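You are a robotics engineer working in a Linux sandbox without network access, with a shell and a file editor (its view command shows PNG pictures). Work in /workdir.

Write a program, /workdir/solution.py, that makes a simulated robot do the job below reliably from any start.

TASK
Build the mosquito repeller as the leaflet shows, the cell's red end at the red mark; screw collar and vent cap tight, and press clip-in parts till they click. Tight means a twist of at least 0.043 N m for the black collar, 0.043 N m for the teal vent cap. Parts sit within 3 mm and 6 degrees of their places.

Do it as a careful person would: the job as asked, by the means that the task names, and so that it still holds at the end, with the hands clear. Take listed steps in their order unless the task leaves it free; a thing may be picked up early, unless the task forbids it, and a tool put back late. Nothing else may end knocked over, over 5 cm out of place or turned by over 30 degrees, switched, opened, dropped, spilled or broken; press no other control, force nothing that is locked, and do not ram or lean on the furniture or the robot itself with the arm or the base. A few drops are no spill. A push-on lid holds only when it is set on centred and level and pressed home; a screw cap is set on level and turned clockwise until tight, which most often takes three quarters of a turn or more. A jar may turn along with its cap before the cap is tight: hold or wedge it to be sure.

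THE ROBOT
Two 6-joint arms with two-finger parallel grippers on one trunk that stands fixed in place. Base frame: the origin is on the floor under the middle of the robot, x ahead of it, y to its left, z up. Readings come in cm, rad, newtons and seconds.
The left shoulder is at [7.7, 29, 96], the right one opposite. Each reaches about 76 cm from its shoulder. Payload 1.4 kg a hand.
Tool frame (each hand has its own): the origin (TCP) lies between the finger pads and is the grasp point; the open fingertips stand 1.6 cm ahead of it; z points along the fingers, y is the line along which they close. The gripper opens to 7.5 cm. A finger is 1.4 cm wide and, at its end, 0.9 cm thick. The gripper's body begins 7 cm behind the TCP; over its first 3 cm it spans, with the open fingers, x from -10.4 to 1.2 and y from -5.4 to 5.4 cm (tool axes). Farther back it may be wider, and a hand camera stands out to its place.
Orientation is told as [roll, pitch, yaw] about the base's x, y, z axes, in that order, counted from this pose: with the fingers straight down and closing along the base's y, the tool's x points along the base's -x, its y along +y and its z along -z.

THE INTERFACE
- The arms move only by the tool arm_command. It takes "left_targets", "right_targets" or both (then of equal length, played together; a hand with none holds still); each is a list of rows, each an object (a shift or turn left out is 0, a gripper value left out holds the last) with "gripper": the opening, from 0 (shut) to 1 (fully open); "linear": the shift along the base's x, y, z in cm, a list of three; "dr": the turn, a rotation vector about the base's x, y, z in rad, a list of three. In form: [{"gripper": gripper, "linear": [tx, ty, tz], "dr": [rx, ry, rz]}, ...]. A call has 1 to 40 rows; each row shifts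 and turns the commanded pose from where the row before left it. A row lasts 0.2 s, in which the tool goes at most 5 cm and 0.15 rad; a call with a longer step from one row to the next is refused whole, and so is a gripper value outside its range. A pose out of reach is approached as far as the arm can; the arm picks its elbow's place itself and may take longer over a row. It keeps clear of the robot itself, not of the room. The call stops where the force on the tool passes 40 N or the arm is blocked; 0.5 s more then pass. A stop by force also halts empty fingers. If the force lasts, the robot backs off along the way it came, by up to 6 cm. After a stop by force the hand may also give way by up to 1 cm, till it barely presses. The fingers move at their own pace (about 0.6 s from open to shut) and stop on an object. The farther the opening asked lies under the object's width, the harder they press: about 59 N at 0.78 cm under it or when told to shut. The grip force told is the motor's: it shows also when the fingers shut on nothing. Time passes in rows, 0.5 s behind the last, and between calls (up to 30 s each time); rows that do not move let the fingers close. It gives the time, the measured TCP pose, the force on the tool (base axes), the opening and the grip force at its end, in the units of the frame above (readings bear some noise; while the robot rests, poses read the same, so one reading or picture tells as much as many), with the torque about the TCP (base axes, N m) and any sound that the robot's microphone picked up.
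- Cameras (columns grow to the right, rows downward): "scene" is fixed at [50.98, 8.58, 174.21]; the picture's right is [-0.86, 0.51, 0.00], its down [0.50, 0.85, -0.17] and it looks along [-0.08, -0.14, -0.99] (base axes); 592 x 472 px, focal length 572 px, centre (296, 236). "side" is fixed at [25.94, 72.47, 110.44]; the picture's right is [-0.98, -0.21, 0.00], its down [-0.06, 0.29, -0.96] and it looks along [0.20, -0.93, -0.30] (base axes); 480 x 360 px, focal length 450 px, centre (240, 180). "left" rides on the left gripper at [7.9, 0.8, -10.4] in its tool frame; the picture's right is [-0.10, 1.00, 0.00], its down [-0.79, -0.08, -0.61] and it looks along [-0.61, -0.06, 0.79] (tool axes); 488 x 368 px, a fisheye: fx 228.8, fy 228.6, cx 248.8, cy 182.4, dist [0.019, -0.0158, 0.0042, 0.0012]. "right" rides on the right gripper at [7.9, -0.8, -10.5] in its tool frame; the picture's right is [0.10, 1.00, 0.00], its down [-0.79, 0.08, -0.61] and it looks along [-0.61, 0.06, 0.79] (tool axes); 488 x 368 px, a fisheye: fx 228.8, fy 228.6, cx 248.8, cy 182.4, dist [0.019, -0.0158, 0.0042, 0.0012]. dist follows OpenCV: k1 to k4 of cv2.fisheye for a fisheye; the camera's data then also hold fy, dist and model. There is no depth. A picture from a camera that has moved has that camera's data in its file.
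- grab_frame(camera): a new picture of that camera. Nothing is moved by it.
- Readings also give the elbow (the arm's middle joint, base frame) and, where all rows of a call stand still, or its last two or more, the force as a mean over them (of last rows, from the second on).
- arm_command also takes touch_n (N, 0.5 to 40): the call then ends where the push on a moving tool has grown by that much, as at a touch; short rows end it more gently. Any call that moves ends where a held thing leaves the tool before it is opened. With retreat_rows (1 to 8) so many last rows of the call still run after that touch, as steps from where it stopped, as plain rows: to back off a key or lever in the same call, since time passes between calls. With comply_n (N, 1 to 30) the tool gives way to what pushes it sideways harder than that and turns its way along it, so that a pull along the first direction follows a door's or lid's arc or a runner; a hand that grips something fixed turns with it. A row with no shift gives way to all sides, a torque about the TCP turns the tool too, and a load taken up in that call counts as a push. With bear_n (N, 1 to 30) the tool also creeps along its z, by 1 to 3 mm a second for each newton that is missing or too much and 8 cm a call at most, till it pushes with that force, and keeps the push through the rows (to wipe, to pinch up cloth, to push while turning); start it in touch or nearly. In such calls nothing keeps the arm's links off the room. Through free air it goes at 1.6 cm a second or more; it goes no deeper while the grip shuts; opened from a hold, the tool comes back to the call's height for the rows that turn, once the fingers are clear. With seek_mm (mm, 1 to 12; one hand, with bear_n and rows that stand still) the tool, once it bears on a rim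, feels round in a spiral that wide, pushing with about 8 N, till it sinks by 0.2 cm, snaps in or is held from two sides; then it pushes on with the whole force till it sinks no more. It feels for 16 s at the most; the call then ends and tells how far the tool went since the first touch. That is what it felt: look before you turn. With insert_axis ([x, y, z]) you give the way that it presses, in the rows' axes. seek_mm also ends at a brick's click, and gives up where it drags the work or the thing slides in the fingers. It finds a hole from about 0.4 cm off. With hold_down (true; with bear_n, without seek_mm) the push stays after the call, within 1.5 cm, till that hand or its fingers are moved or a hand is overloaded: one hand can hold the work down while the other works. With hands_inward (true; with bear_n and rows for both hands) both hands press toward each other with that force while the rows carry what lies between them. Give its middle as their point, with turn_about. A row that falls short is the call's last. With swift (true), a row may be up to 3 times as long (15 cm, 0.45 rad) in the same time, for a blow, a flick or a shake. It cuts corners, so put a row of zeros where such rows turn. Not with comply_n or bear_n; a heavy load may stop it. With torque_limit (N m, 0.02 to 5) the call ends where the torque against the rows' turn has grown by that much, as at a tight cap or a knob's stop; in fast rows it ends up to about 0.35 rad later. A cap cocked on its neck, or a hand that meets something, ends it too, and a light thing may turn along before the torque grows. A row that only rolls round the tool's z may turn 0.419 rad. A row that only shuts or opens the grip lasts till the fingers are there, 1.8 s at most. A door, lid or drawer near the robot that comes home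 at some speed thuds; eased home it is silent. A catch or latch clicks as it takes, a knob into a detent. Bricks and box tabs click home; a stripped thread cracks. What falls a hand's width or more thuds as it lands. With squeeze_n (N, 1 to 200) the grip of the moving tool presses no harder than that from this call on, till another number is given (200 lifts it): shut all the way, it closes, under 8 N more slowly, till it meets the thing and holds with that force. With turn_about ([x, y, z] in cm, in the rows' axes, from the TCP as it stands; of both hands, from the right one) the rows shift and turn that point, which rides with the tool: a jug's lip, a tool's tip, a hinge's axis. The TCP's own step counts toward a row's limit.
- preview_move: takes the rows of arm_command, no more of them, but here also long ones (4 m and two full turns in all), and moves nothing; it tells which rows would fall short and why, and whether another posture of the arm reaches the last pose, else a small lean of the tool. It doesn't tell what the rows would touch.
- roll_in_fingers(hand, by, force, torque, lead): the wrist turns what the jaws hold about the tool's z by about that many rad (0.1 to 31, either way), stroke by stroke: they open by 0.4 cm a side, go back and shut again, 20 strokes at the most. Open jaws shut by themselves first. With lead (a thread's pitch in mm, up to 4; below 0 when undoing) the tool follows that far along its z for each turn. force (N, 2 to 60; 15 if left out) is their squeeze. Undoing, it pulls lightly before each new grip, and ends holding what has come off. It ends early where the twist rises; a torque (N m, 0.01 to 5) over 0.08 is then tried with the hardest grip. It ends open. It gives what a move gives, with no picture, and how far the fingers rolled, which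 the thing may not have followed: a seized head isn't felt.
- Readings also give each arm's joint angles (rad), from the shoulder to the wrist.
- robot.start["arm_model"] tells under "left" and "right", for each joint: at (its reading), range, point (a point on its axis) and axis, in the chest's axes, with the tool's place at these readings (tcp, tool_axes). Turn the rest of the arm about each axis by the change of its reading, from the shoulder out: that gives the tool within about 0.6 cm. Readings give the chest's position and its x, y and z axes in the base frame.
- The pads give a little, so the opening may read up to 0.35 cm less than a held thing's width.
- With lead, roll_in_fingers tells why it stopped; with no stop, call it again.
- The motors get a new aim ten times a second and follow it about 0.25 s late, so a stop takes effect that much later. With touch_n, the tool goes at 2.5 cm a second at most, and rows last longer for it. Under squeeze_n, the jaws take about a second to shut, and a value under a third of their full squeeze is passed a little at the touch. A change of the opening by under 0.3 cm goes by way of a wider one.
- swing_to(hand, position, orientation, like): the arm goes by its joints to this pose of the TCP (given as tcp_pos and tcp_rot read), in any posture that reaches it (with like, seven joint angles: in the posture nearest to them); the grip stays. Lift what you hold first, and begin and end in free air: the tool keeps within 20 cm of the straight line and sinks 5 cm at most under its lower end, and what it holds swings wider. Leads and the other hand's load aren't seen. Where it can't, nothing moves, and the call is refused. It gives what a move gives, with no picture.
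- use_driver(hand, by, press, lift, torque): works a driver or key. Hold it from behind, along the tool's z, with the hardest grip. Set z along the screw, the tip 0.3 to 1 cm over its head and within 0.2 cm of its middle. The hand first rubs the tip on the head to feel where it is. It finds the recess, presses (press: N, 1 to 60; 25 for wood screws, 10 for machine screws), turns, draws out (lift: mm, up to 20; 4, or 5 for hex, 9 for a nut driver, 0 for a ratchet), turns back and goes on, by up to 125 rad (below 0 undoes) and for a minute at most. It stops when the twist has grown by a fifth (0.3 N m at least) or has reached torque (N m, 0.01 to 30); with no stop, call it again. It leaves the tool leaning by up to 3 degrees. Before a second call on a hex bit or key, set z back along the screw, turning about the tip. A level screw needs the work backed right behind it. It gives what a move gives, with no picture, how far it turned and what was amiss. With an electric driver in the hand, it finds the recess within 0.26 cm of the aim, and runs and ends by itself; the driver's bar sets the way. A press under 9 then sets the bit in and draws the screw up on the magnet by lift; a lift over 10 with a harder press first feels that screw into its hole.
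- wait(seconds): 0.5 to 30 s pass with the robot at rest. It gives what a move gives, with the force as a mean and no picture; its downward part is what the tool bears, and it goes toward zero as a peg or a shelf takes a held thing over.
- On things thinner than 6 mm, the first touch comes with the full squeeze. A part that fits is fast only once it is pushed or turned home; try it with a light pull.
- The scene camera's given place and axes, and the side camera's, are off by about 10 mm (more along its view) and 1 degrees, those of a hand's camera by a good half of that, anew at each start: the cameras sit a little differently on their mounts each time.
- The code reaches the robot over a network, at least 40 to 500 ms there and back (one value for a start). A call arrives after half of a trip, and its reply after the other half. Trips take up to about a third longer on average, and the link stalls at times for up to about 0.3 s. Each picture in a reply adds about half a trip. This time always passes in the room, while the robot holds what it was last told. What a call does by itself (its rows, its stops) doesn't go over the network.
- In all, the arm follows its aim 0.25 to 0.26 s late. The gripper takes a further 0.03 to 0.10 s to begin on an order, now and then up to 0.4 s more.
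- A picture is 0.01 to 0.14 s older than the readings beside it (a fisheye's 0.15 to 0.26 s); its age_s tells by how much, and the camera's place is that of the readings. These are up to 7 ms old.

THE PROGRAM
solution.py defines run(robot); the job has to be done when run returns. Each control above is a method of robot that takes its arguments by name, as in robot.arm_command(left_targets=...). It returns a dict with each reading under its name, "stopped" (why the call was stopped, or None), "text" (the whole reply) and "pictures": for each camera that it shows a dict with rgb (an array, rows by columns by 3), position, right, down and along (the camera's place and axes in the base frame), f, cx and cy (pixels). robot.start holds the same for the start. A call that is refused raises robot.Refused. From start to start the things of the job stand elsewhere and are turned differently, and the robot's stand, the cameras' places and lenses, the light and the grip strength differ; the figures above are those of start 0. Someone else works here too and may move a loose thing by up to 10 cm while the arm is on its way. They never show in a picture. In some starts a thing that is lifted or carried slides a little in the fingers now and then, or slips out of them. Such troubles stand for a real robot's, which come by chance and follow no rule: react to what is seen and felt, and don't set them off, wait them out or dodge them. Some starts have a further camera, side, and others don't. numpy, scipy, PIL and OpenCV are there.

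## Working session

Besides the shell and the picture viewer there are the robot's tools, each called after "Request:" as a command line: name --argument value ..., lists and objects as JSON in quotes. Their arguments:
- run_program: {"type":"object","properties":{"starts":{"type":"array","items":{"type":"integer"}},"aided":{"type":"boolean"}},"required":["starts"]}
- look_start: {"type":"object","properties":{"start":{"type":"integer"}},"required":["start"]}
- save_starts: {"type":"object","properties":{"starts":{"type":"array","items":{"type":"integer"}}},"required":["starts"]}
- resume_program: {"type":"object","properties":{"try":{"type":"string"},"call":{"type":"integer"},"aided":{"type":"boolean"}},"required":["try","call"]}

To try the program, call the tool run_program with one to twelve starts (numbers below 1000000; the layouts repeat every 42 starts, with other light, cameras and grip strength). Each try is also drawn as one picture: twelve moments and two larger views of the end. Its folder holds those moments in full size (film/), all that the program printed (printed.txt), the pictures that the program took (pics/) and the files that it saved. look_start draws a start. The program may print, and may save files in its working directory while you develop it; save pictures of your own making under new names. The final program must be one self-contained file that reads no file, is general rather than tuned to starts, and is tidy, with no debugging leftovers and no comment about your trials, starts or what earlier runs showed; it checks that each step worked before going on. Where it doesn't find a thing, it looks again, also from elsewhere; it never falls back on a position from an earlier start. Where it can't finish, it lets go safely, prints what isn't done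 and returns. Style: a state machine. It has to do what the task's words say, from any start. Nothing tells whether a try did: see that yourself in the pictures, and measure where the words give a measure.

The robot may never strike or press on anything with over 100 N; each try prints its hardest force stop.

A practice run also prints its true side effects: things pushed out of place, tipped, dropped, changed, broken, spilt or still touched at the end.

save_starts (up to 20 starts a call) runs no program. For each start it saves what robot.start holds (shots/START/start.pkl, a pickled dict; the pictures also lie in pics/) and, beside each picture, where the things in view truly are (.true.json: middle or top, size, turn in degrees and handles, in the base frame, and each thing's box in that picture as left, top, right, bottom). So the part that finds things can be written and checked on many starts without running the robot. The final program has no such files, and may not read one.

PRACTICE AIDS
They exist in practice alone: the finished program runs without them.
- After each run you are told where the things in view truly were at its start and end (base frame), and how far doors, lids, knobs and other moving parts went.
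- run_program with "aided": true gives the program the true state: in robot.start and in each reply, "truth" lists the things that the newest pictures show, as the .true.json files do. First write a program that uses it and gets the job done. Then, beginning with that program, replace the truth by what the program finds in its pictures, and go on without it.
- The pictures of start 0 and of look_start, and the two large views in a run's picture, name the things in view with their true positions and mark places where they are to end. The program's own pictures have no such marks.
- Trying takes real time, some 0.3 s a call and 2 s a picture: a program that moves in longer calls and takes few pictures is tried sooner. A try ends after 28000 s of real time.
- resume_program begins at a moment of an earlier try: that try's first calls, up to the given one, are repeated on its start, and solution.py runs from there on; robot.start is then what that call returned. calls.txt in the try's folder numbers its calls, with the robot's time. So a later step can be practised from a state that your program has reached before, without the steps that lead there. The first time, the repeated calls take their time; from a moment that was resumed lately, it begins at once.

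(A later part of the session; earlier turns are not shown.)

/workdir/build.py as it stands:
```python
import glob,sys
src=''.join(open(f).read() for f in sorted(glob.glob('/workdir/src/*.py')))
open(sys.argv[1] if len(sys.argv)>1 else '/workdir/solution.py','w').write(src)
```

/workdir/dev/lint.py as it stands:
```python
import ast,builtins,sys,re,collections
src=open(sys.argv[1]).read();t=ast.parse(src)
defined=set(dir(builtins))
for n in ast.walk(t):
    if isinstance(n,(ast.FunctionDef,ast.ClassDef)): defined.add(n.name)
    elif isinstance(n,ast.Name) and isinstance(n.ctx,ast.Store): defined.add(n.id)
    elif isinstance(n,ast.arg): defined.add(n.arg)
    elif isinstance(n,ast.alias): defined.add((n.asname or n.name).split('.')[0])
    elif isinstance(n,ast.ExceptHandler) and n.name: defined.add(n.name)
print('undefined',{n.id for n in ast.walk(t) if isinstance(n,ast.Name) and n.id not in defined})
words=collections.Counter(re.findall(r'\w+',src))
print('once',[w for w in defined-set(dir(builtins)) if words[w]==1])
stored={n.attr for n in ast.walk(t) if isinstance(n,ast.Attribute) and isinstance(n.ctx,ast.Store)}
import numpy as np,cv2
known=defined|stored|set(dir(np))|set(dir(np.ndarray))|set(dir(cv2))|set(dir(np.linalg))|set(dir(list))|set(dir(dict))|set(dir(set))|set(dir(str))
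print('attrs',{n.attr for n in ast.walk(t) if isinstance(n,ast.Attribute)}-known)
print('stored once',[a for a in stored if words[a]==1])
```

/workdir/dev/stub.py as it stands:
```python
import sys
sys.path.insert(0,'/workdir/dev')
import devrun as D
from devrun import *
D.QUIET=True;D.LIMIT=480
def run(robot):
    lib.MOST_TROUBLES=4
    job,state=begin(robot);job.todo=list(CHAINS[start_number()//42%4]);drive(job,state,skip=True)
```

```bash
cd /workdir; cat dev/devrun.py; cat dev/lib.py; cat dev/stub_see.py
```

```text
"""dev wrapper: logging, checkpoints, picture records"""
import os,sys
os.environ['OMP_NUM_THREADS']=os.environ['OPENBLAS_NUM_THREADS']='1'
import lib,re,traceback,json
from lib import *
class Rob:
    def __init__(s,r,n=0): s.r=r;s.n=n;s.start=r.start;s.Refused=r.Refused;s.truth={};s.clock=0;s.note(r.start)
    def note(s,rep):
        s.clock=rep.get('clock',s.clock);s.last=rep
        t=rep.get('truth')
        if t:
            for x in (t['things'] if isinstance(t,dict) else t):
                if x['name'] in SHORT: s.truth[SHORT[x['name']]]=x
    def __getattr__(s,k):
        f=getattr(s.r,k)
        def g(**a):
            rep=f(**a);s.n+=k!='preview_move';s.note(rep);print(s.n,k,{x:y for x,y in a.items() if 'targets' not in x},*[l for l in rep['text'].splitlines() if not re.match('chest|(left|right)_(elbow|joint)|truth',l)],sep=' | ',file=CALLS,flush=True)
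            extra=[l for l in rep['text'].splitlines() if re.search('sound|heard|click|thud|crack|short|reach|clear',l,re.I) and 'seek' not in a]
            if extra or rep.get('stopped') and 'torque' not in rep['stopped']: P('   !!',(rep.get('stopped') or '').split('; the comm')[0],*extra)
            return rep
        return g
def P(*a): print(*[f'{x:.2f}' if isinstance(x,(float,np.floating)) else x for x in a],file=LOG,flush=True)
QUIET=False;LIMIT=1500
MM=np.array([10,10,10,57.3,57.3,57.3])
def f1(v): return '['+' '.join('%.1f'%x for x in v)+']'
def record(view,things,tag,at,size):
    im=cv2.hconcat([closeup(view,at,size,240),closeup(view,at,size,240,things)]);cv2.imwrite(f'L{ROB.n:04d}_{tag}.png',im[...,::-1])
def closeup(v,X,size,n=260,things=()):
    z=unit(X-v.eye);r=unit(np.cross(z,EZ));dn=np.cross(z,r);a,b=np.meshgrid(*[np.linspace(-size,size,n)]*2)
    uv=v.project(X+a[...,None]*r+b[...,None]*dn).astype(np.float32);im=cv2.remap(v.image,uv,None,cv2.INTER_CUBIC)
    im=(255*np.clip(im/np.percentile(im,99.5),0,1)**.8).astype(np.uint8)
    for t in things:
        Q=v.contour(t,things)[0]-v.eye;Q=Q*(norm(X-v.eye)/(Q@z))[:,None]
        for p in Q: cv2.circle(im,tuple(np.round((np.array([p@r,p@dn])/size+1)/2*(n-1)*16).astype(int)),10,(255,0,255),-1,cv2.LINE_AA,4)
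    return im
def true_rel(name,ref='foot'):
    t,f=ROB.truth.get(name),ROB.truth.get(ref)
    if not t or not f: return ''
    d=(np.array(t['centre'])-f['centre'])@about(2,np.radians(f['yaw']));return f"TRUE {name} rel {d[0]:.2f} {d[1]:.2f} z{t['foot_top_z'][0]-75:.1f}-{t['foot_top_z'][1]-75:.1f} t{t['tilt']} y{wrap(t['yaw']-f['yaw'],360):.0f}"
_look=Bench.look
_snap=Hand.snap
def snap(hand):
    v=_snap(hand)
    if BENCH is not None:
        keep=BENCH.views;BENCH.views=[]
        Pk(open(f'K{ROB.n:04d}.pkl','wb')).dump((BENCH,hand.name,LOOKING,pack(ROB.last['pictures'][hand.name]),ROB.truth));BENCH.views=keep
    return v
Hand.snap=snap;BENCH=ROB=None
def replay(f):
    """bench, hand, name, truth; hand.snap gives the recorded picture"""
    b,h,name,pic,tr=Up(open(f,'rb')).load();hand=b.hands[h=='right'];pic=unpack(pic);hand.snap=lambda:hand.view_of(pic);return b,hand,name,tr
def look(b,hand,name=None):
    global BENCH,LOOKING
    BENCH,LOOKING=b,name
    e=hand.tool;t0=b.things[name].T if name in b.things else None;h0=hand.held.T if hand.held else None
    v=_look(b,hand,name);o=[f'  #{ROB.n} look {hand.name[0]}','' if b.views and b.views[-1] is v else 'NOLOC',f1(gap(hand.tool,e)*MM)]
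    things=b.scene
    if name in b.things: t=b.things[name];o+=[name,t.rating,f1(gap(t.T,t0)*MM)];at,size=t.middle,min(t.shape.radius,4)+1
    if hand.held:
        o+=['held',hand.held.rating,f1(gap(hand.held.T,h0)*MM)];w=Thing(hand.held.name,v.T@inverse(hand.mount)@hand.held.T);things=things+[w];at,size=w.middle-.5*EZ,w.shape.radius+1
    if name in b.things or hand.held:
        u=copy(v);u.free=hand.view_of(ROB.last['pictures'][hand.name]).free if 'pictures' in ROB.last and ROB.last['pictures'] else v.free;record(u,things,name or 'held',at,size)
    if not QUIET or 'NOLOC' in o: P(*o)
    return v
Bench.look=look
_search=Bench.search
def search(b,name,grid):
    t=_search(b,name,grid);tr=ROB.truth.get(name);e='';bad=False
    if t and tr and 'pad' in ROB.truth: e=f1((t.middle-b.pad.middle-tr['centre']+ROB.truth['pad']['centre'])*10)+f" tilt {np.degrees(np.arccos(np.clip(t.T[2,2],-1,1))):.0f}/{tr['tilt']} yaw {np.degrees(np.arctan2(t.T[1,0],t.T[0,0])):.0f}/{tr['yaw']}"
    if e: bad=norm(t.middle-b.pad.middle-tr['centre']+ROB.truth['pad']['centre'])>.3 or abs(np.degrees(np.arccos(np.clip(t.T[2,2],-1,1)))-tr['tilt'])>8 or (PARTS[name].turns and abs(wrap(np.degrees(np.arctan2(t.T[1,0],t.T[0,0]))-tr['yaw'],360/PARTS[name].turns))>6 and tr['tilt']<30)
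    if not QUIET or not t or t.rating<.5 or bad: P('  search',name,t and t.rating,e)
    return t
Bench.search=search
_measure=Bench.measure
def measure(b,name,views):
    t,e=_measure(b,name,views);P('  seen',name,len(views),t.rating,'rise',e,true_rel(name)[10+len(name):]);return t,e
Bench.measure=measure
_follow=Arm.follow
def follow(h,path,opening=None,free=True,ease=True,**k):
    u=h.u[5]
    try: _follow(h,path,opening,free,ease,**k)
    except Stopped as e:
        if not ease: TW.append('%.1f:STOP'%(u-h.u[5]))
        raise
    if not ease: TW.append('%.1f:%.2f'%(u-h.u[5],h.twist))
Arm.follow=follow;TW=[]
_nudge=Arm.nudge
def nudge(h,step,free=True):
    u=h.u;sd=h.cal.side.copy();_nudge(h,step,free);print(ROB.n,h.name[0],int(free),*np.round(np.r_[step*1000,(h.u-u)*1000,sd],1),file=NUDGES,flush=True)
Arm.nudge=nudge;NUDGES=open('/dev/null','w')
lib.print=P;LOG=sys.stdout
class Pk(pickle.Pickler):
    def persistent_id(s,o):
        if isinstance(o,Rob): return 'rob'
        if isinstance(o,Shape): return next((k for k,v in SHAPES.items() if v is o),None)
class Up(pickle.Unpickler):
    def find_class(s,m,n): return (ROB.Refused if ROB else Exception) if n=='Refused' else super().find_class(m,n)
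    def persistent_load(s,k): return ROB if k=='rob' else SHAPES[k]
def checkpoint(job,state):
    import gzip
    b=job.bench;keep=b.views;b.views=[]
    try: Pk(open(f'ck{ROB.n:04d}.pkl','wb')).dump((job,state.__name__,ROB.n,ROB.truth))
    except Exception as e: os.remove(f'ck{ROB.n:04d}.pkl')
    b.views=keep
def begin(robot,resume=None):
    global LOG,CALLS,ROB,NUDGES
    NUDGES=open('nudges.txt','w')
    LOG=open('log.txt','w');CALLS=open('replies.txt','w');ROB=Rob(robot)
    if resume:
        job,state,ROB.n,ROB.truth=Up(open(resume,'rb')).load();return job,getattr(job,state)
    job=Job(ROB);return job,job.survey
def status(job):
    h=job.leg.hand;o=[]
    if h.held and job.leg.final:
        try:
            o+=[f1(job.offset()*10),'r%.1f/%.1f'%(job.carrier.rating,h.held.rating)]
            t,f=ROB.truth.get(job.name),ROB.truth.get('foot')
            foot=job.bench.things['foot'];W=h.tool@h.held.T
            e=(apply(W,h.held.shape.middle)-foot.middle)-(np.array(t['centre'])-f['centre']);x=unit(h.tool[:3,0]*[1,1,0])
            o+=['err',f1(np.array([e@x,e@np.cross(x,EZ),e[2]])*10),'t%.0f'%np.degrees(np.arccos(W[2,2]))]
        except Exception: pass
    return o+[true_rel(job.name)[10+len(job.name):]]
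CHAINS=[STEPS,STEPS[:4],STEPS[4:8],('refill',*STEPS[8:])]
def start_number(): return int(os.getcwd().split('start')[-1])
def drive(job,state,until=None,skip=False):
    while state:
        n=state.__name__;o=[]
        if n=='finish' and skip and len(job.todo)>1:
            P('SKIP',job.name)
            if job.holding: job.hand.open_to(4);job.withdraw(job.hand)
            gone={job.name}
            for k in STEPS:
                if PARTS[k].carrier in gone: gone.add(k)
            job.todo=[k for k in job.todo if k not in gone];job.begin_part()
            if job.todo: state=job.locate;continue
        if n=='pick': o=[job.name,job.leg.hand.name,'final' if job.leg.final else 'free' if job.leg.goals is None else 'stop',f'tilt={np.degrees(np.arccos(min(1,-(squared_up(job.name,job.bench.things[job.name].T)@job.leg.grip)[2,2]))):.0f}',job.leg.cost]
        elif n in VERBOSE: o=status(job)
        if n not in('locate','plan','approach','set_down','align','insert','sink','stroke','wind_back','check') or not QUIET:
            if TW: P('  twists',*TW);TW.clear()
            P(f'{n.upper()} #{ROB.n}',*o)
        if n not in('stroke','wind_back'): checkpoint(job,state)
        if ROB.n>LIMIT: P('LIMIT');return
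        if until and until(job,state): return
        try: state=job.step(state)
        except Exception: P(traceback.format_exc()[-700:]);return
VERBOSE=('align','insert','sink','press','screw','release','caught')
import glob,pickle,os,sys,time
def source(skip=()): return ''.join(open(f).read() for f in sorted(glob.glob('/workdir/src/*.py')) if os.path.basename(f)[0] not in skip)
open("/tmp/_joined.py","w").write(source());exec(compile(source(),"/tmp/_joined.py","exec"))
np.set_printoptions(precision=2,suppress=True,linewidth=190)
NAMES=dict(foot='weighted heater foot',cell='green heater cell',refill='amber refill',wick='beige wick',cover='teal cell cover',holder='white wick holder',collar='black collar',shell='white heater shell',ring='brown heating ring',cap='teal vent cap',button='orange button cap',lens='green lamp lens',pad='grey parts pad')
SHORT={v:k for k,v in NAMES.items()}
def start_of(s): return pickle.load(open(f'/workdir/shots/{s}/start.pkl','rb'))
def truth_of(s):
    import json
    return {SHORT[t['name']]:t for f in glob.glob(f'/workdir/shots/{s%42}/pics/*.true.json') for t in json.load(open(f))['things'] if t['name'] in SHORT}
def pack(p): return {**p,'rgb':cv2.imencode('.png',p['rgb'])[1]}
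def unpack(p): return {**p,'rgb':cv2.imdecode(p['rgb'],1)}
def stream(f):
    with open(f,'rb') as h:
        while True:
            try: yield pickle.load(h)
            except EOFError: return
def tile(ims,cols):
    h=max(i.shape[0] for i in ims);w=max(i.shape[1] for i in ims)
    M=np.zeros((h*((len(ims)+cols-1)//cols),w*cols,3),np.uint8)
    for k,i in enumerate(ims): M[k//cols*h:k//cols*h+i.shape[0],k%cols*w:k%cols*w+i.shape[1]]=i
    return M
def save(f,im): cv2.imwrite('/workdir/v/'+f,im[...,::-1])
def draw(v,things,z=1,scene=None,at=None,size=None,gain=1,dots=True):
    im=np.clip(v.image*gain*(.6+.4*v.free[...,None]),0,255).astype(np.uint8);o=np.zeros(2)
    if at is not None: o=np.array(at)-size/2/z
    im=cv2.warpAffine(im,np.array([[z,0,-o[0]*z],[0,z,-o[1]*z]],float),(size,size) if size else (int(im.shape[1]*z),int(im.shape[0]*z)),flags=cv2.INTER_CUBIC)
    for t in things if dots else ():
        for u in v.contour(t,things if scene is None else scene)[1]: cv2.circle(im,tuple(np.round((u-o)*z*16).astype(int)),10,(255,0,255),-1,cv2.LINE_AA,4)
    return im
class Fake:
    def __init__(s,st): s.start=st
import sys
sys.path.insert(0,'/workdir/dev')
import devrun as D
from devrun import *
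D.QUIET=True
def run(robot):
    job,state=begin(robot);b=job.bench;b.survey();checkpoint(job,job.locate);P('FIND',list(b.lost))
    try: b.find_lost(0,('foot',))
    except Trouble as e: P(e)
    checkpoint(job,job.locate);D.QUIET=False;lib.Bench.look=lambda b,h,n=None:quiet(b,h,n)
    for n in STEPS:
        t=D.ROB.truth.get(n)
        if t and n in b.things and (abs(t['tilt']-(90 if n=='cell' else 0))>5 or b.things[n].rating<.5):
            P('INSPECT',n,D.ROB.n)
            try: b.inspect(n,b.things[n].middle,2,19)
            except Trouble as e: P(e)
    P('END',list(b.lost));checkpoint(job,job.locate)
def quiet(b,h,n):
    D.QUIET=True;v=D.look(b,h,n);D.QUIET=False;return v
```

```bash
cd /workdir; export OMP_NUM_THREADS=1; python3 build.py /tmp/s.py && python3 dev/lint.py /tmp/s.py; sed -i 's/D.LIMIT=480/D.LIMIT=1300/' dev/stub.py; cp dev/stub.py solution.py; df -h /workdir | tail -1; du -sh runs; rm -rf src_v037; cp -r src src_v037
```

```text
undefined set()
once []
attrs {'permutation', 'from_matrix', 'grab_frame', 'arm_command', 'swing_to', 'setter', 'from_euler', 'wait', 'integers', 'default_rng', 'as_rotvec', 'as_euler', 'Refused', 'from_rotvec', 'as_matrix'}
stored once []
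/dev/vda        252G  3.6G   78G   5% /
2.0G	runs
```

Request:
run_program --starts '[504,505,514,516,520,521,524,526,532,533,534,537]' --aided true

```text
start 504: the program ran to its end; ended at 2983 s after 1305 calls; force stops 0; side effects: none; picture: runs/038_start504/film.png
truly, at the start (base frame, cm): weighted heater foot middle [46.6, 21.5, 76.6], turned -18.0 degrees; green heater cell middle [54.8, -18.5, 77.1], turned -90.0 degrees; amber refill middle [57.7, -5.1, 79.1], turned 25.0 degrees; beige wick middle [56.0, -12.0, 79.4], turned -90.0 degrees; teal cell cover middle [56.8, -28.3, 75.9], turned -107.0 degrees; white wick holder middle [50.1, 10.6, 75.7], turned 132.0 degrees; black collar middle [46.4, -18.6, 77.5], turned 67.0 degrees; white heater shell middle [56.0, 2.3, 80.1], turned -90.0 degrees; brown heating ring middle [48.8, -5.7, 77.1], turned -90.0 degrees; teal vent cap middle [41.1, -1.4, 77.6], turned 28.0 degrees; orange button cap middle [59.0, 14.4, 75.8], turned 92.0 degrees; green lamp lens middle [42.9, -28.1, 75.8], turned -176.0 degrees; grey parts pad middle [48.8, -7.5, 75.7], turned -90.0 degrees
truly, at the end (base frame, cm): weighted heater foot middle [46.6, 21.6, 76.6], turned -18.0 degrees; green heater cell middle [48.7, 20.9, 77.4], turned -18.0 degrees; amber refill middle [43.2, 22.6, 79.7], turned -18.0 degrees; beige wick middle [45.6, -12.8, 76.8], turned 1.0 degrees; teal cell cover middle [48.6, 20.9, 77.9], turned 162.0 degrees; white wick holder middle [43.2, 22.6, 82.5], turned 80.0 degrees; black collar middle [43.2, 22.6, 82.8], turned 45.0 degrees; white heater shell middle [56.0, 2.3, 80.1], turned -90.0 degrees; brown heating ring middle [48.8, -5.7, 77.1], turned -90.0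 degrees; teal vent cap middle [41.1, -1.5, 77.6], turned 28.0 degrees; orange button cap middle [51.5, 17.9, 77.6], turned 82.0 degrees; green lamp lens middle [52.7, 21.7, 77.6], turned -75.0 degrees; grey parts pad middle [48.8, -7.5, 75.7], turned -90.0 degrees; mosquito repeller leaflet middle [71.5, 2.0, 88.3], turned -90.0 degrees

start 505: the program ran to its end; ended at 2394 s after 1182 calls; force stops 0; side effects: none; picture: runs/038_start505/film.png
truly, at the start (base frame, cm): weighted heater foot middle [34.1, 18.2, 76.6], turned 111.0 degrees; green heater cell middle [44.8, -23.5, 77.1], turned -90.0 degrees; amber refill middle [27.5, 4.6, 77.7], turned -18.0 degrees; beige wick middle [46.0, -17.0, 79.4], turned -90.0 degrees; teal cell cover middle [37.3, -33.5, 75.9], turned 108.0 degrees; white wick holder middle [48.9, 10.0, 75.7], turned -8.0 degrees; black collar middle [30.5, -13.5, 77.5], turned 90.0 degrees; white heater shell middle [46.8, -9.7, 80.1], turned -165.0 degrees; brown heating ring middle [38.8, -10.7, 77.1], turned -90.0 degrees; teal vent cap middle [37.2, -0.6, 77.6], turned -147.0 degrees; orange button cap middle [43.1, 5.8, 75.8], turned 127.0 degrees; green lamp lens middle [46.5, -30.8, 75.8], turned 176.0 degrees; grey parts pad middle [38.8, -12.5, 75.7], turned -90.0 degrees; mosquito repeller leaflet middle [61.5, -3.0, 88.3], turned -90.0 degrees
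truly, at the end (base frame, cm): weighted heater foot middle [33.9, 18.1, 76.6], turned 110.0 degrees; green heater cell middle [33.1, 20.1, 77.4], turned 111.0 degrees; amber refill middle [35.3, 14.7, 79.7], turned 110.0 degrees; beige wick middle [28.6, 15.7, 77.3], turned 94.0 degrees; teal cell cover middle [33.2, 20.2, 77.9], turned 111.0 degrees; white wick holder middle [35.3, 14.7, 82.5], turned 79.0 degrees; black collar middle [35.3, 14.7, 82.9], turned -167.0 degrees; white heater shell middle [35.1, 14.8, 81.3], turned 110.0 degrees; brown heating ring middle [35.1, 14.9, 85.1], turned 112.0 degrees; teal vent cap middle [35.1, 14.9, 85.8], turned -19.0 degrees; orange button cap middle [33.8, 24.2, 77.6], turned 53.0 degrees; green lamp lens middle [30.0, 22.8, 77.6], turned -57.0 degrees; grey parts pad middle [38.8, -12.5, 75.7], turned -90.0 degrees

start 514: the program ran to its end; ended at 2825 s after 1313 calls; force stops 0; side effects: mh shell is still touched; picture: runs/038_start514/film.png
truly, at the start (base frame, cm): weighted heater foot middle [46.9, 10.2, 76.6], turned 7.0 degrees; green heater cell middle [54.8, -23.5, 77.1], turned -90.0 degrees; amber refill middle [54.5, -9.4, 79.1], turned 65.0 degrees; beige wick middle [56.0, -17.0, 79.4], turned -90.0 degrees; teal cell cover middle [47.9, -32.6, 75.9], turned -16.0 degrees; white wick holder middle [41.3, -2.7, 76.5], turned -90.0 degrees; black collar middle [40.9, -15.1, 77.5], turned 47.0 degrees; white heater shell middle [56.0, -2.7, 80.1], turned -90.0 degrees; brown heating ring middle [58.7, 12.6, 76.1], turned 103.0 degrees; teal vent cap middle [48.3, -2.7, 77.6], turned -90.0 degrees; orange button cap middle [41.3, -10.7, 76.6], turned -90.0 degrees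; green lamp lens middle [40.2, -35.1, 75.8], turned 32.0 degrees; grey parts pad middle [48.8, -12.5, 75.7], turned -90.0 degrees; mosquito repeller leaflet middle [71.5, -3.0, 88.3], turned -90.0 degrees
truly, at the end (base frame, cm): weighted heater foot middle [46.0, 20.7, 76.6], turned 8.0 degrees; green heater cell middle [48.1, 21.0, 77.4], turned 8.0 degrees; amber refill middle [42.4, 20.2, 79.7], turned 8.0 degrees; beige wick middle [42.4, 20.3, 81.7], turned 20.0 degrees; teal cell cover middle [48.2, 21.0, 77.9], turned -171.0 degrees; white wick holder middle [42.4, 20.2, 82.5], turned -140.0 degrees; black collar middle [42.4, 20.2, 82.9], turned 30.0 degrees; white heater shell middle [42.7, 20.1, 82.3], turned -172.0 degrees; brown heating ring middle [58.7, 12.6, 76.1], turned 103.0 degrees; teal vent cap middle [48.3, -2.7, 77.6], turned -90.0 degrees; orange button cap middle [52.0, 19.6, 77.6], turned -136.0 degrees; green lamp lens middle [51.4, 23.5, 77.6], turned 125.0 degrees; grey parts pad middle [48.8, -12.5, 75.7], turned -90.0 degrees; mosquito repeller leaflet middle [71.5, -3.0, 88.3], turned -90.0 degrees

start 516: the program ran to its end; ended at 2601 s after 1304 calls; force stops 1, the hardest at 40 N; side effects: mh shell is still touched; picture: runs/038_start516/film.png
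truly, at the start (base frame, cm): weighted heater foot middle [40.7, 11.5, 76.6], turned -97.0 degrees; green heater cell middle [49.8, -28.5, 77.1], turned -90.0 degrees; amber refill middle [40.1, -11.5, 79.1], turned 13.0 degrees; beige wick middle [51.0, -22.0, 79.4], turned -90.0 degrees; teal cell cover middle [38.3, -28.5, 76.8], turned -90.0 degrees; white wick holder middle [34.6, -1.9, 75.7], turned -163.0 degrees; black collar middle [51.1, -35.4, 76.1], turned 52.0 degrees; white heater shell middle [51.0, -7.7, 80.1], turned -90.0 degrees; brown heating ring middle [52.7, -1.4, 76.1], turned 119.0 degrees; teal vent cap middle [41.5, -3.1, 77.6], turned -79.0 degrees; orange button cap middle [50.9, 7.6, 75.8], turned -106.0 degrees; green lamp lens middle [35.2, -34.5, 75.8], turned 101.0 degrees; grey parts pad middle [43.8, -17.5, 75.7], turned -90.0 degrees; mosquito repeller leaflet middle [66.5, -8.0, 88.3], turned -90.0 degrees
truly, at the end (base frame, cm): weighted heater foot middle [40.6, 11.5, 76.6], turned -97.0 degrees; green heater cell middle [40.4, 9.3, 77.4], turned -96.0 degrees; amber refill middle [41.1, 15.1, 79.7], turned 83.0 degrees; beige wick middle [39.6, 60.1, 75.3], turned -90.0 degrees; teal cell cover middle [40.4, 9.3, 77.9], turned -97.0 degrees; white wick holder middle [41.1, 15.1, 82.5], turned -51.0 degrees; black collar middle [41.1, 15.1, 82.9], turned 124.0 degrees; white heater shell middle [41.0, 14.9, 82.2], turned 83.0 degrees; brown heating ring middle [52.7, -1.4, 76.1], turned 119.0 degrees; teal vent cap middle [41.5, -3.1, 77.6], turned -79.0 degrees; orange button cap middle [37.9, 5.9, 77.6], turned -65.0 degrees; green lamp lens middle [34.7, -7.5, 77.1], turned -130.0 degrees; grey parts pad middle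 [43.8, -17.5, 75.7], turned -90.0 degrees; mosquito repeller leaflet middle [66.5, -8.0, 88.3], turned -90.0 degrees

start 520: the program ran to its end; ended at 832 s after 431 calls; force stops 1, the hardest at 40 N; side effects: none; picture: runs/038_start520/film.png
truly, at the start (base frame, cm): weighted heater foot middle [43.4, 11.0, 76.6], turned -91.0 degrees; green heater cell middle [49.8, -28.5, 77.1], turned -90.0 degrees; amber refill middle [34.2, 5.3, 77.7], turned 131.0 degrees; beige wick middle [51.0, -22.0, 79.4], turned -90.0 degrees; teal cell cover middle [38.3, -28.5, 76.8], turned -90.0 degrees; white wick holder middle [53.4, 4.5, 75.7], turned 2.0 degrees; black collar middle [49.0, -37.3, 76.1], turned 178.0 degrees; white heater shell middle [52.0, -6.1, 80.1], turned 163.0 degrees; brown heating ring middle [43.8, -15.7, 77.1], turned -90.0 degrees; teal vent cap middle [36.7, -3.1, 77.6], turned -79.0 degrees; orange button cap middle [36.3, -15.7, 76.6], turned -90.0 degrees; green lamp lens middle [32.9, -37.9, 75.8], turned -32.0 degrees; grey parts pad middle [43.8, -17.5, 75.7], turned -90.0 degrees; mosquito repeller leaflet middle [66.5, -8.0, 88.3], turned -90.0 degrees
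truly, at the end (base frame, cm): weighted heater foot middle [54.1, 22.0, 76.6], turned -69.0 degrees; green heater cell middle [54.9, 20.0, 77.4], turned -69.0 degrees; amber refill middle [32.8, 1.3, 77.7], turned 124.0 degrees; beige wick middle [51.0, -22.0, 79.4], turned -90.0 degrees; teal cell cover middle [54.9, 20.0, 78.0], turned -69.0 degrees; white wick holder middle [53.4, 4.5, 75.7], turned 2.0 degrees; black collar middle [49.0, -37.3, 76.1], turned 178.0 degrees; white heater shell middle [52.0, -6.1, 80.1], turned 163.0 degrees; brown heating ring middle [43.8, -15.7, 77.1], turned -90.0 degrees; teal vent cap middle [36.9, -2.3, 77.4], turned -71.0 degrees; orange button cap middle [36.3, -15.7, 76.6], turned -90.0 degrees; green lamp lens middle [46.0, 17.4, 75.7], turned 31.0 degrees; mosquito repeller leaflet middle [67.2, -7.8, 88.3], turned -92.0 degrees; white carton of cotton pads middle [81.9, 12.2, 76.2], turned -91.0 degrees; flat white carton of floss middle [88.4, 12.1, 75.8], turned -91.0 degrees; white usb charger middle [87.8, 8.5, 76.6], turned -3.0 degrees

start 521: the program ran to its end; ended at 2597 s after 1092 calls; force stops 0; side effects: none; picture: runs/038_start521/film.png
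truly, at the start (base frame, cm): weighted heater foot middle [53.7, 16.1, 76.6], turned -84.0 degrees; green heater cell middle [54.8, -23.5, 77.1], turned -90.0 degrees; amber refill middle [40.4, 16.8, 77.7], turned 61.0 degrees; beige wick middle [56.0, -17.0, 79.4], turned -90.0 degrees; teal cell cover middle [50.9, -35.9, 75.9], turned 14.0 degrees; white wick holder middle [37.2, 10.5, 75.7], turned 26.0 degrees; black collar middle [41.7, -15.1, 77.5], turned 50.0 degrees; white heater shell middle [40.8, -0.7, 80.1], turned 86.0 degrees; brown heating ring middle [48.8, -10.7, 77.1], turned -90.0 degrees; teal vent cap middle [55.1, -10.4, 77.6], turned 117.0 degrees; orange button cap middle [41.3, -10.7, 76.6], turned -90.0 degrees; green lamp lens middle [41.6, -34.3, 75.8], turned 84.0 degrees; grey parts pad middle [48.8, -12.5, 75.7], turned -90.0 degrees
truly, at the end (base frame, cm): weighted heater foot middle [48.7, 21.9, 76.6], turned -85.0 degrees; green heater cell middle [48.9, 19.8, 77.4], turned -85.0 degrees; amber refill middle [48.3, 25.6, 79.7], turned 95.0 degrees; beige wick middle [48.3, 25.6, 81.7], turned 19.0 degrees; teal cell cover middle [48.9, 19.7, 77.9], turned 95.0 degrees; white wick holder middle [48.3, 25.5, 82.6], turned -63.0 degrees; black collar middle [48.3, 25.6, 82.8], turned 11.0 degrees; white heater shell middle [48.4, 25.5, 81.2], turned 95.0 degrees; brown heating ring middle [48.4, 25.5, 85.0], turned -83.0 degrees; teal vent cap middle [48.4, 25.5, 85.7], turned -179.0 degrees; orange button cap middle [47.2, 16.0, 77.6], turned -11.0 degrees; green lamp lens middle [51.2, 16.3, 77.6], turned 16.0 degrees; grey parts pad middle [48.8, -12.5, 75.7], turned -90.0 degrees

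start 524: the program ran to its end; ended at 2605 s after 1302 calls; force stops 0; side effects: mh shell is still touched; picture: runs/038_start524/film.png
truly, at the start (base frame, cm): weighted heater foot middle [34.3, 14.5, 76.6], turned 23.0 degrees; green heater cell middle [44.8, -23.5, 77.1], turned -90.0 degrees; amber refill middle [46.0, -10.7, 79.1], turned -90.0 degrees; beige wick middle [46.0, -17.0, 79.4], turned -90.0 degrees; teal cell cover middle [38.5, -32.7, 75.9], turned 165.0 degrees; white wick holder middle [47.8, 5.1, 75.7], turned 43.0 degrees; black collar middle [28.3, -21.4, 77.5], turned -146.0 degrees; white heater shell middle [46.0, -2.7, 80.1], turned -90.0 degrees; brown heating ring middle [38.8, -10.7, 77.1], turned -90.0 degrees; teal vent cap middle [38.3, -2.7, 77.6], turned -90.0 degrees; orange button cap middle [31.3, -10.7, 76.6], turned -90.0 degrees; green lamp lens middle [47.2, -33.2, 75.8], turned -80.0 degrees; grey parts pad middle [38.8, -12.5, 75.7], turned -90.0 degrees; mosquito repeller leaflet middle [61.5, -3.0, 88.3], turned -90.0 degrees
truly, at the end (base frame, cm): weighted heater foot middle [34.3, 14.4, 76.6], turned 24.0 degrees; green heater cell middle [36.4, 15.3, 77.4], turned 24.0 degrees; amber refill middle [31.0, 12.9, 79.7], turned 24.0 degrees; beige wick middle [30.9, 12.9, 81.7], turned -17.0 degrees; teal cell cover middle [36.4, 15.2, 77.9], turned 24.0 degrees; white wick holder middle [31.0, 12.9, 82.5], turned -84.0 degrees; black collar middle [31.0, 12.9, 82.9], turned 160.0 degrees; white heater shell middle [31.0, 12.8, 81.3], turned -156.0 degrees; brown heating ring middle [38.8, -10.7, 77.1], turned -90.0 degrees; teal vent cap middle [38.3, -2.7, 77.6], turned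 -90.0 degrees; orange button cap middle [40.5, 14.9, 77.6], turned -129.0 degrees; green lamp lens middle [38.8, 18.5, 77.6], turned 46.0 degrees; grey parts pad middle [38.8, -12.5, 75.7], turned -90.0 degrees; mosquito repeller leaflet middle [61.5, -3.0, 88.3], turned -90.0 degrees

start 526: the program ran to its end; ended at 2385 s after 1308 calls; force stops 0; side effects: mh holder is still touched; picture: runs/038_start526/film.png
truly, at the start (base frame, cm): weighted heater foot middle [47.3, 24.7, 76.6], turned -118.0 degrees; green heater cell middle [49.8, -18.5, 77.1], turned -90.0 degrees; amber refill middle [47.8, -4.7, 79.1], turned 86.0 degrees; beige wick middle [51.0, -12.0, 79.4], turned -90.0 degrees; teal cell cover middle [36.5, -30.7, 75.9], turned 11.0 degrees; white wick holder middle [32.7, 23.7, 75.7], turned -11.0 degrees; black collar middle [53.4, -25.9, 76.1], turned -177.0 degrees; white heater shell middle [51.0, 2.3, 80.1], turned -90.0 degrees; brown heating ring middle [47.3, 9.5, 76.1], turned 167.0 degrees; teal vent cap middle [41.0, 5.6, 77.6], turned 79.0 degrees; orange button cap middle [36.3, -5.7, 76.6], turned -90.0 degrees; green lamp lens middle [46.2, -28.8, 75.8], turned 10.0 degrees; grey parts pad middle [43.8, -7.5, 75.7], turned -90.0 degrees; mosquito repeller leaflet middle [66.5, 2.0, 88.3], turned -90.0 degrees
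truly, at the end (base frame, cm): weighted heater foot middle [47.2, 24.8, 76.6], turned -118.0 degrees; green heater cell middle [46.1, 22.8, 77.4], turned -118.0 degrees; amber refill middle [48.8, 27.9, 79.7], turned 62.0 degrees; beige wick middle [51.0, -12.0, 79.4], turned -90.0 degrees; teal cell cover middle [46.1, 22.8, 77.9], turned 62.0 degrees; white wick holder middle [48.7, 27.9, 84.3], turned 32.0 degrees; black collar middle [53.4, -25.9, 76.1], turned -177.0 degrees; white heater shell middle [51.0, 2.3, 80.1], turned -90.0 degrees; brown heating ring middle [47.3, 9.5, 76.1], turned 167.0 degrees; teal vent cap middle [41.0, 5.6, 77.6], turned 79.0 degrees; orange button cap middle [42.7, 20.6, 77.6], turned 71.0 degrees; green lamp lens middle [46.2, 18.7, 77.6], turned 159.0 degrees; mosquito repeller leaflet middle [66.5, 2.0, 88.3], turned -90.0 degrees; grey parts pad middle [43.8, -7.5, 75.7], turned -90.0 degrees; slim white toothbrush carton middle [88.9, 15.3, 76.2], turned -91.0 degrees; black comb middle [87.6, 9.8, 75.5], turned -95.0 degrees

start 532: the program ran to its end; ended at 2768 s after 1305 calls; force stops 0; side effects: none; picture: runs/038_start532/film.png
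truly, at the start (base frame, cm): weighted heater foot middle [51.1, 18.1, 76.6], turned 119.0 degrees; green heater cell middle [59.8, -23.5, 77.1], turned -90.0 degrees; amber refill middle [61.0, -10.7, 79.1], turned -90.0 degrees; beige wick middle [61.0, -17.0, 79.4], turned -90.0 degrees; teal cell cover middle [52.7, -35.1, 75.9], turned 113.0 degrees; white wick holder middle [47.1, 5.6, 75.7], turned 151.0 degrees; black collar middle [50.6, -15.4, 77.5], turned 24.0 degrees; white heater shell middle [61.9, 1.5, 80.1], turned -24.0 degrees; brown heating ring middle [53.8, -10.7, 77.1], turned -90.0 degrees; teal vent cap middle [47.1, -1.7, 77.6], turned -134.0 degrees; orange button cap middle [46.3, -10.7, 76.6], turned -90.0 degrees; green lamp lens middle [46.3, -17.0, 76.6], turned -90.0 degrees; grey parts pad middle [53.8, -12.5, 75.7], turned -90.0 degrees
truly, at the end (base frame, cm): weighted heater foot middle [48.1, 23.2, 76.6], turned 116.0 degrees; green heater cell middle [47.1, 25.1, 77.4], turned 117.0 degrees; amber refill middle [49.6, 20.0, 79.7], turned 116.0 degrees; beige wick middle [49.7, 20.0, 81.6], turned -163.0 degrees; teal cell cover middle [47.1, 25.2, 77.9], turned -64.0 degrees; white wick holder middle [49.6, 20.0, 82.5], turned -47.0 degrees; black collar middle [49.6, 20.0, 82.7], turned 113.0 degrees; white heater shell middle [49.7, 20.0, 81.2], turned 116.0 degrees; brown heating ring middle [51.6, 5.2, 76.1], turned -90.0 degrees; teal vent cap middle [47.1, -1.7, 77.6], turned -134.0 degrees; orange button cap middle [47.3, 29.3, 77.6], turned 169.0 degrees; green lamp lens middle [43.7, 27.5, 77.6], turned -156.0 degrees; grey parts pad middle [53.8, -12.5, 75.7], turned -90.0 degrees; mosquito repeller leaflet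 middle [76.5, -3.0, 88.3], turned -90.0 degrees

start 533: the program ran to its end; ended at 2623 s after 1213 calls; force stops 0; side effects: none; picture: runs/038_start533/film.png
truly, at the start (base frame, cm): weighted heater foot middle [48.3, 5.6, 76.6], turned -93.0 degrees; green heater cell middle [54.8, -33.5, 77.1], turned -90.0 degrees; amber refill middle [57.4, 3.1, 77.7], turned -90.0 degrees; beige wick middle [56.0, -27.0, 79.4], turned -90.0 degrees; teal cell cover middle [46.9, -41.2, 76.4], turned -14.0 degrees; white wick holder middle [47.6, -5.9, 75.7], turned 51.0 degrees; black collar middle [39.5, -33.5, 77.5], turned 171.0 degrees; white heater shell middle [55.3, -10.0, 80.1], turned -97.0 degrees; brown heating ring middle [48.8, -20.7, 77.1], turned -90.0 degrees; teal vent cap middle [38.4, -2.7, 76.2], turned 74.0 degrees; orange button cap middle [56.5, -2.6, 75.8], turned -179.0 degrees; green lamp lens middle [58.5, -43.2, 75.8], turned -6.0 degrees; grey parts pad middle [48.8, -22.5, 75.7], turned -90.0 degrees
truly, at the end (base frame, cm): weighted heater foot middle [41.1, 12.2, 76.6], turned -94.0 degrees; green heater cell middle [40.9, 10.0, 77.4], turned -94.0 degrees; amber refill middle [41.3, 15.7, 79.7], turned 87.0 degrees; beige wick middle [41.3, 15.8, 81.7], turned -76.0 degrees; teal cell cover middle [40.9, 10.0, 77.9], turned 87.0 degrees; white wick holder middle [41.3, 15.7, 82.5], turned -116.0 degrees; black collar middle [41.3, 15.7, 82.8], turned -123.0 degrees; white heater shell middle [41.1, 15.6, 81.3], turned 86.0 degrees; brown heating ring middle [41.0, 15.5, 85.1], turned 86.0 degrees; teal vent cap middle [41.0, 15.5, 85.7], turned -52.0 degrees; orange button cap middle [38.7,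 6.5, 77.6], turned 20.0 degrees; green lamp lens middle [42.7, 6.3, 77.6], turned -165.0 degrees; grey parts pad middle [48.8, -22.5, 75.7], turned -90.0 degrees

start 534: the program ran to its end; ended at 2203 s after 1102 calls; force stops 0; side effects: none; picture: runs/038_start534/film.png
truly, at the start (base frame, cm): weighted heater foot middle [39.0, 20.0, 76.6], turned -90.0 degrees; green heater cell middle [44.8, -18.5, 77.1], turned -90.0 degrees; amber refill middle [46.1, 6.1, 79.1], turned 89.0 degrees; beige wick middle [46.0, -12.0, 79.4], turned -90.0 degrees; teal cell cover middle [39.2, -30.5, 75.9], turned -36.0 degrees; white wick holder middle [46.9, 12.9, 75.7], turned -97.0 degrees; black collar middle [30.0, -11.0, 77.5], turned 157.0 degrees; white heater shell middle [28.4, 17.4, 78.7], turned -141.0 degrees; brown heating ring middle [38.8, -5.7, 77.1], turned -90.0 degrees; teal vent cap middle [32.0, 2.4, 77.6], turned 94.0 degrees; orange button cap middle [39.8, 9.5, 75.8], turned -171.0 degrees; green lamp lens middle [28.7, -22.8, 75.8], turned 150.0 degrees; grey parts pad middle [38.8, -7.5, 75.7], turned -90.0 degrees; mosquito repeller leaflet middle [61.5, 2.0, 88.3], turned -90.0 degrees
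truly, at the end (base frame, cm): weighted heater foot middle [38.9, 20.0, 76.6], turned -90.0 degrees; green heater cell middle [38.8, 17.7, 77.4], turned -90.0 degrees; amber refill middle [38.8, 23.6, 79.7], turned 90.0 degrees; beige wick middle [38.8, 23.6, 81.7], turned -63.0 degrees; teal cell cover middle [38.9, 17.8, 77.9], turned 90.0 degrees; white wick holder middle [38.8, 23.6, 82.5], turned -52.0 degrees; black collar middle [38.8, 23.6, 82.8], turned -48.0 degrees; white heater shell middle [38.8, 23.6, 81.3], turned 90.0 degrees; brown heating ring middle [38.8, 23.5, 85.1], turned -88.0 degrees; teal vent cap middle [38.7, 23.5, 85.7], turned 95.0 degrees; orange button cap middle [36.9, 14.2, 77.6], turned -102.0 degrees; green lamp lens middle [40.9, 14.2, 77.6], turned 37.0 degrees; grey parts pad middle [38.9, -7.5, 75.7], turned -90.0 degrees

start 537: the program ran to its end; ended at 2408 s after 1056 calls; force stops 0; side effects: none; picture: runs/038_start537/film.png
truly, at the start (base frame, cm): weighted heater foot middle [45.8, 13.8, 76.6], turned 151.0 degrees; green heater cell middle [54.8, -28.5, 77.1], turned -90.0 degrees; amber refill middle [56.0, -15.7, 79.1], turned -90.0 degrees; beige wick middle [56.0, -22.0, 79.4], turned -90.0 degrees; teal cell cover middle [56.9, -37.5, 75.9], turned 115.0 degrees; white wick holder middle [57.7, 7.9, 75.7], turned 110.0 degrees; black collar middle [48.1, -36.6, 76.1], turned 33.0 degrees; white heater shell middle [56.0, -7.7, 80.1], turned -90.0 degrees; brown heating ring middle [55.6, -1.5, 76.1], turned 125.0 degrees; teal vent cap middle [41.9, -10.0, 77.6], turned -152.0 degrees; orange button cap middle [41.3, -15.7, 76.6], turned -90.0 degrees; green lamp lens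 middle [36.7, -19.1, 75.8], turned 132.0 degrees; grey parts pad middle [48.8, -17.5, 75.7], turned -90.0 degrees
truly, at the end (base frame, cm): weighted heater foot middle [43.1, 20.3, 76.6], turned 151.0 degrees; green heater cell middle [41.1, 21.4, 77.4], turned 151.0 degrees; amber refill middle [46.5, 18.2, 80.1], turned 151.0 degrees; beige wick middle [46.8, 17.9, 82.0], turned -56.0 degrees; teal cell cover middle [41.2, 21.3, 77.9], turned -29.0 degrees; white wick holder middle [46.9, 17.8, 83.0], turned 109.0 degrees; black collar middle [46.9, 17.8, 83.1], turned -140.0 degrees; white heater shell middle [46.8, 17.6, 81.7], turned 159.0 degrees; brown heating ring middle [55.6, -1.5, 76.1], turned 125.0 degrees; teal vent cap middle [42.2, -9.8, 77.6], turned -148.0 degrees; orange button cap middle [39.0, 24.8, 77.6], turned 100.0 degrees; green lamp lens middle [37.0, 21.4, 77.6], turned 149.0 degrees; grey parts pad middle [48.8, -17.5, 75.7], turned -90.0 degrees
```

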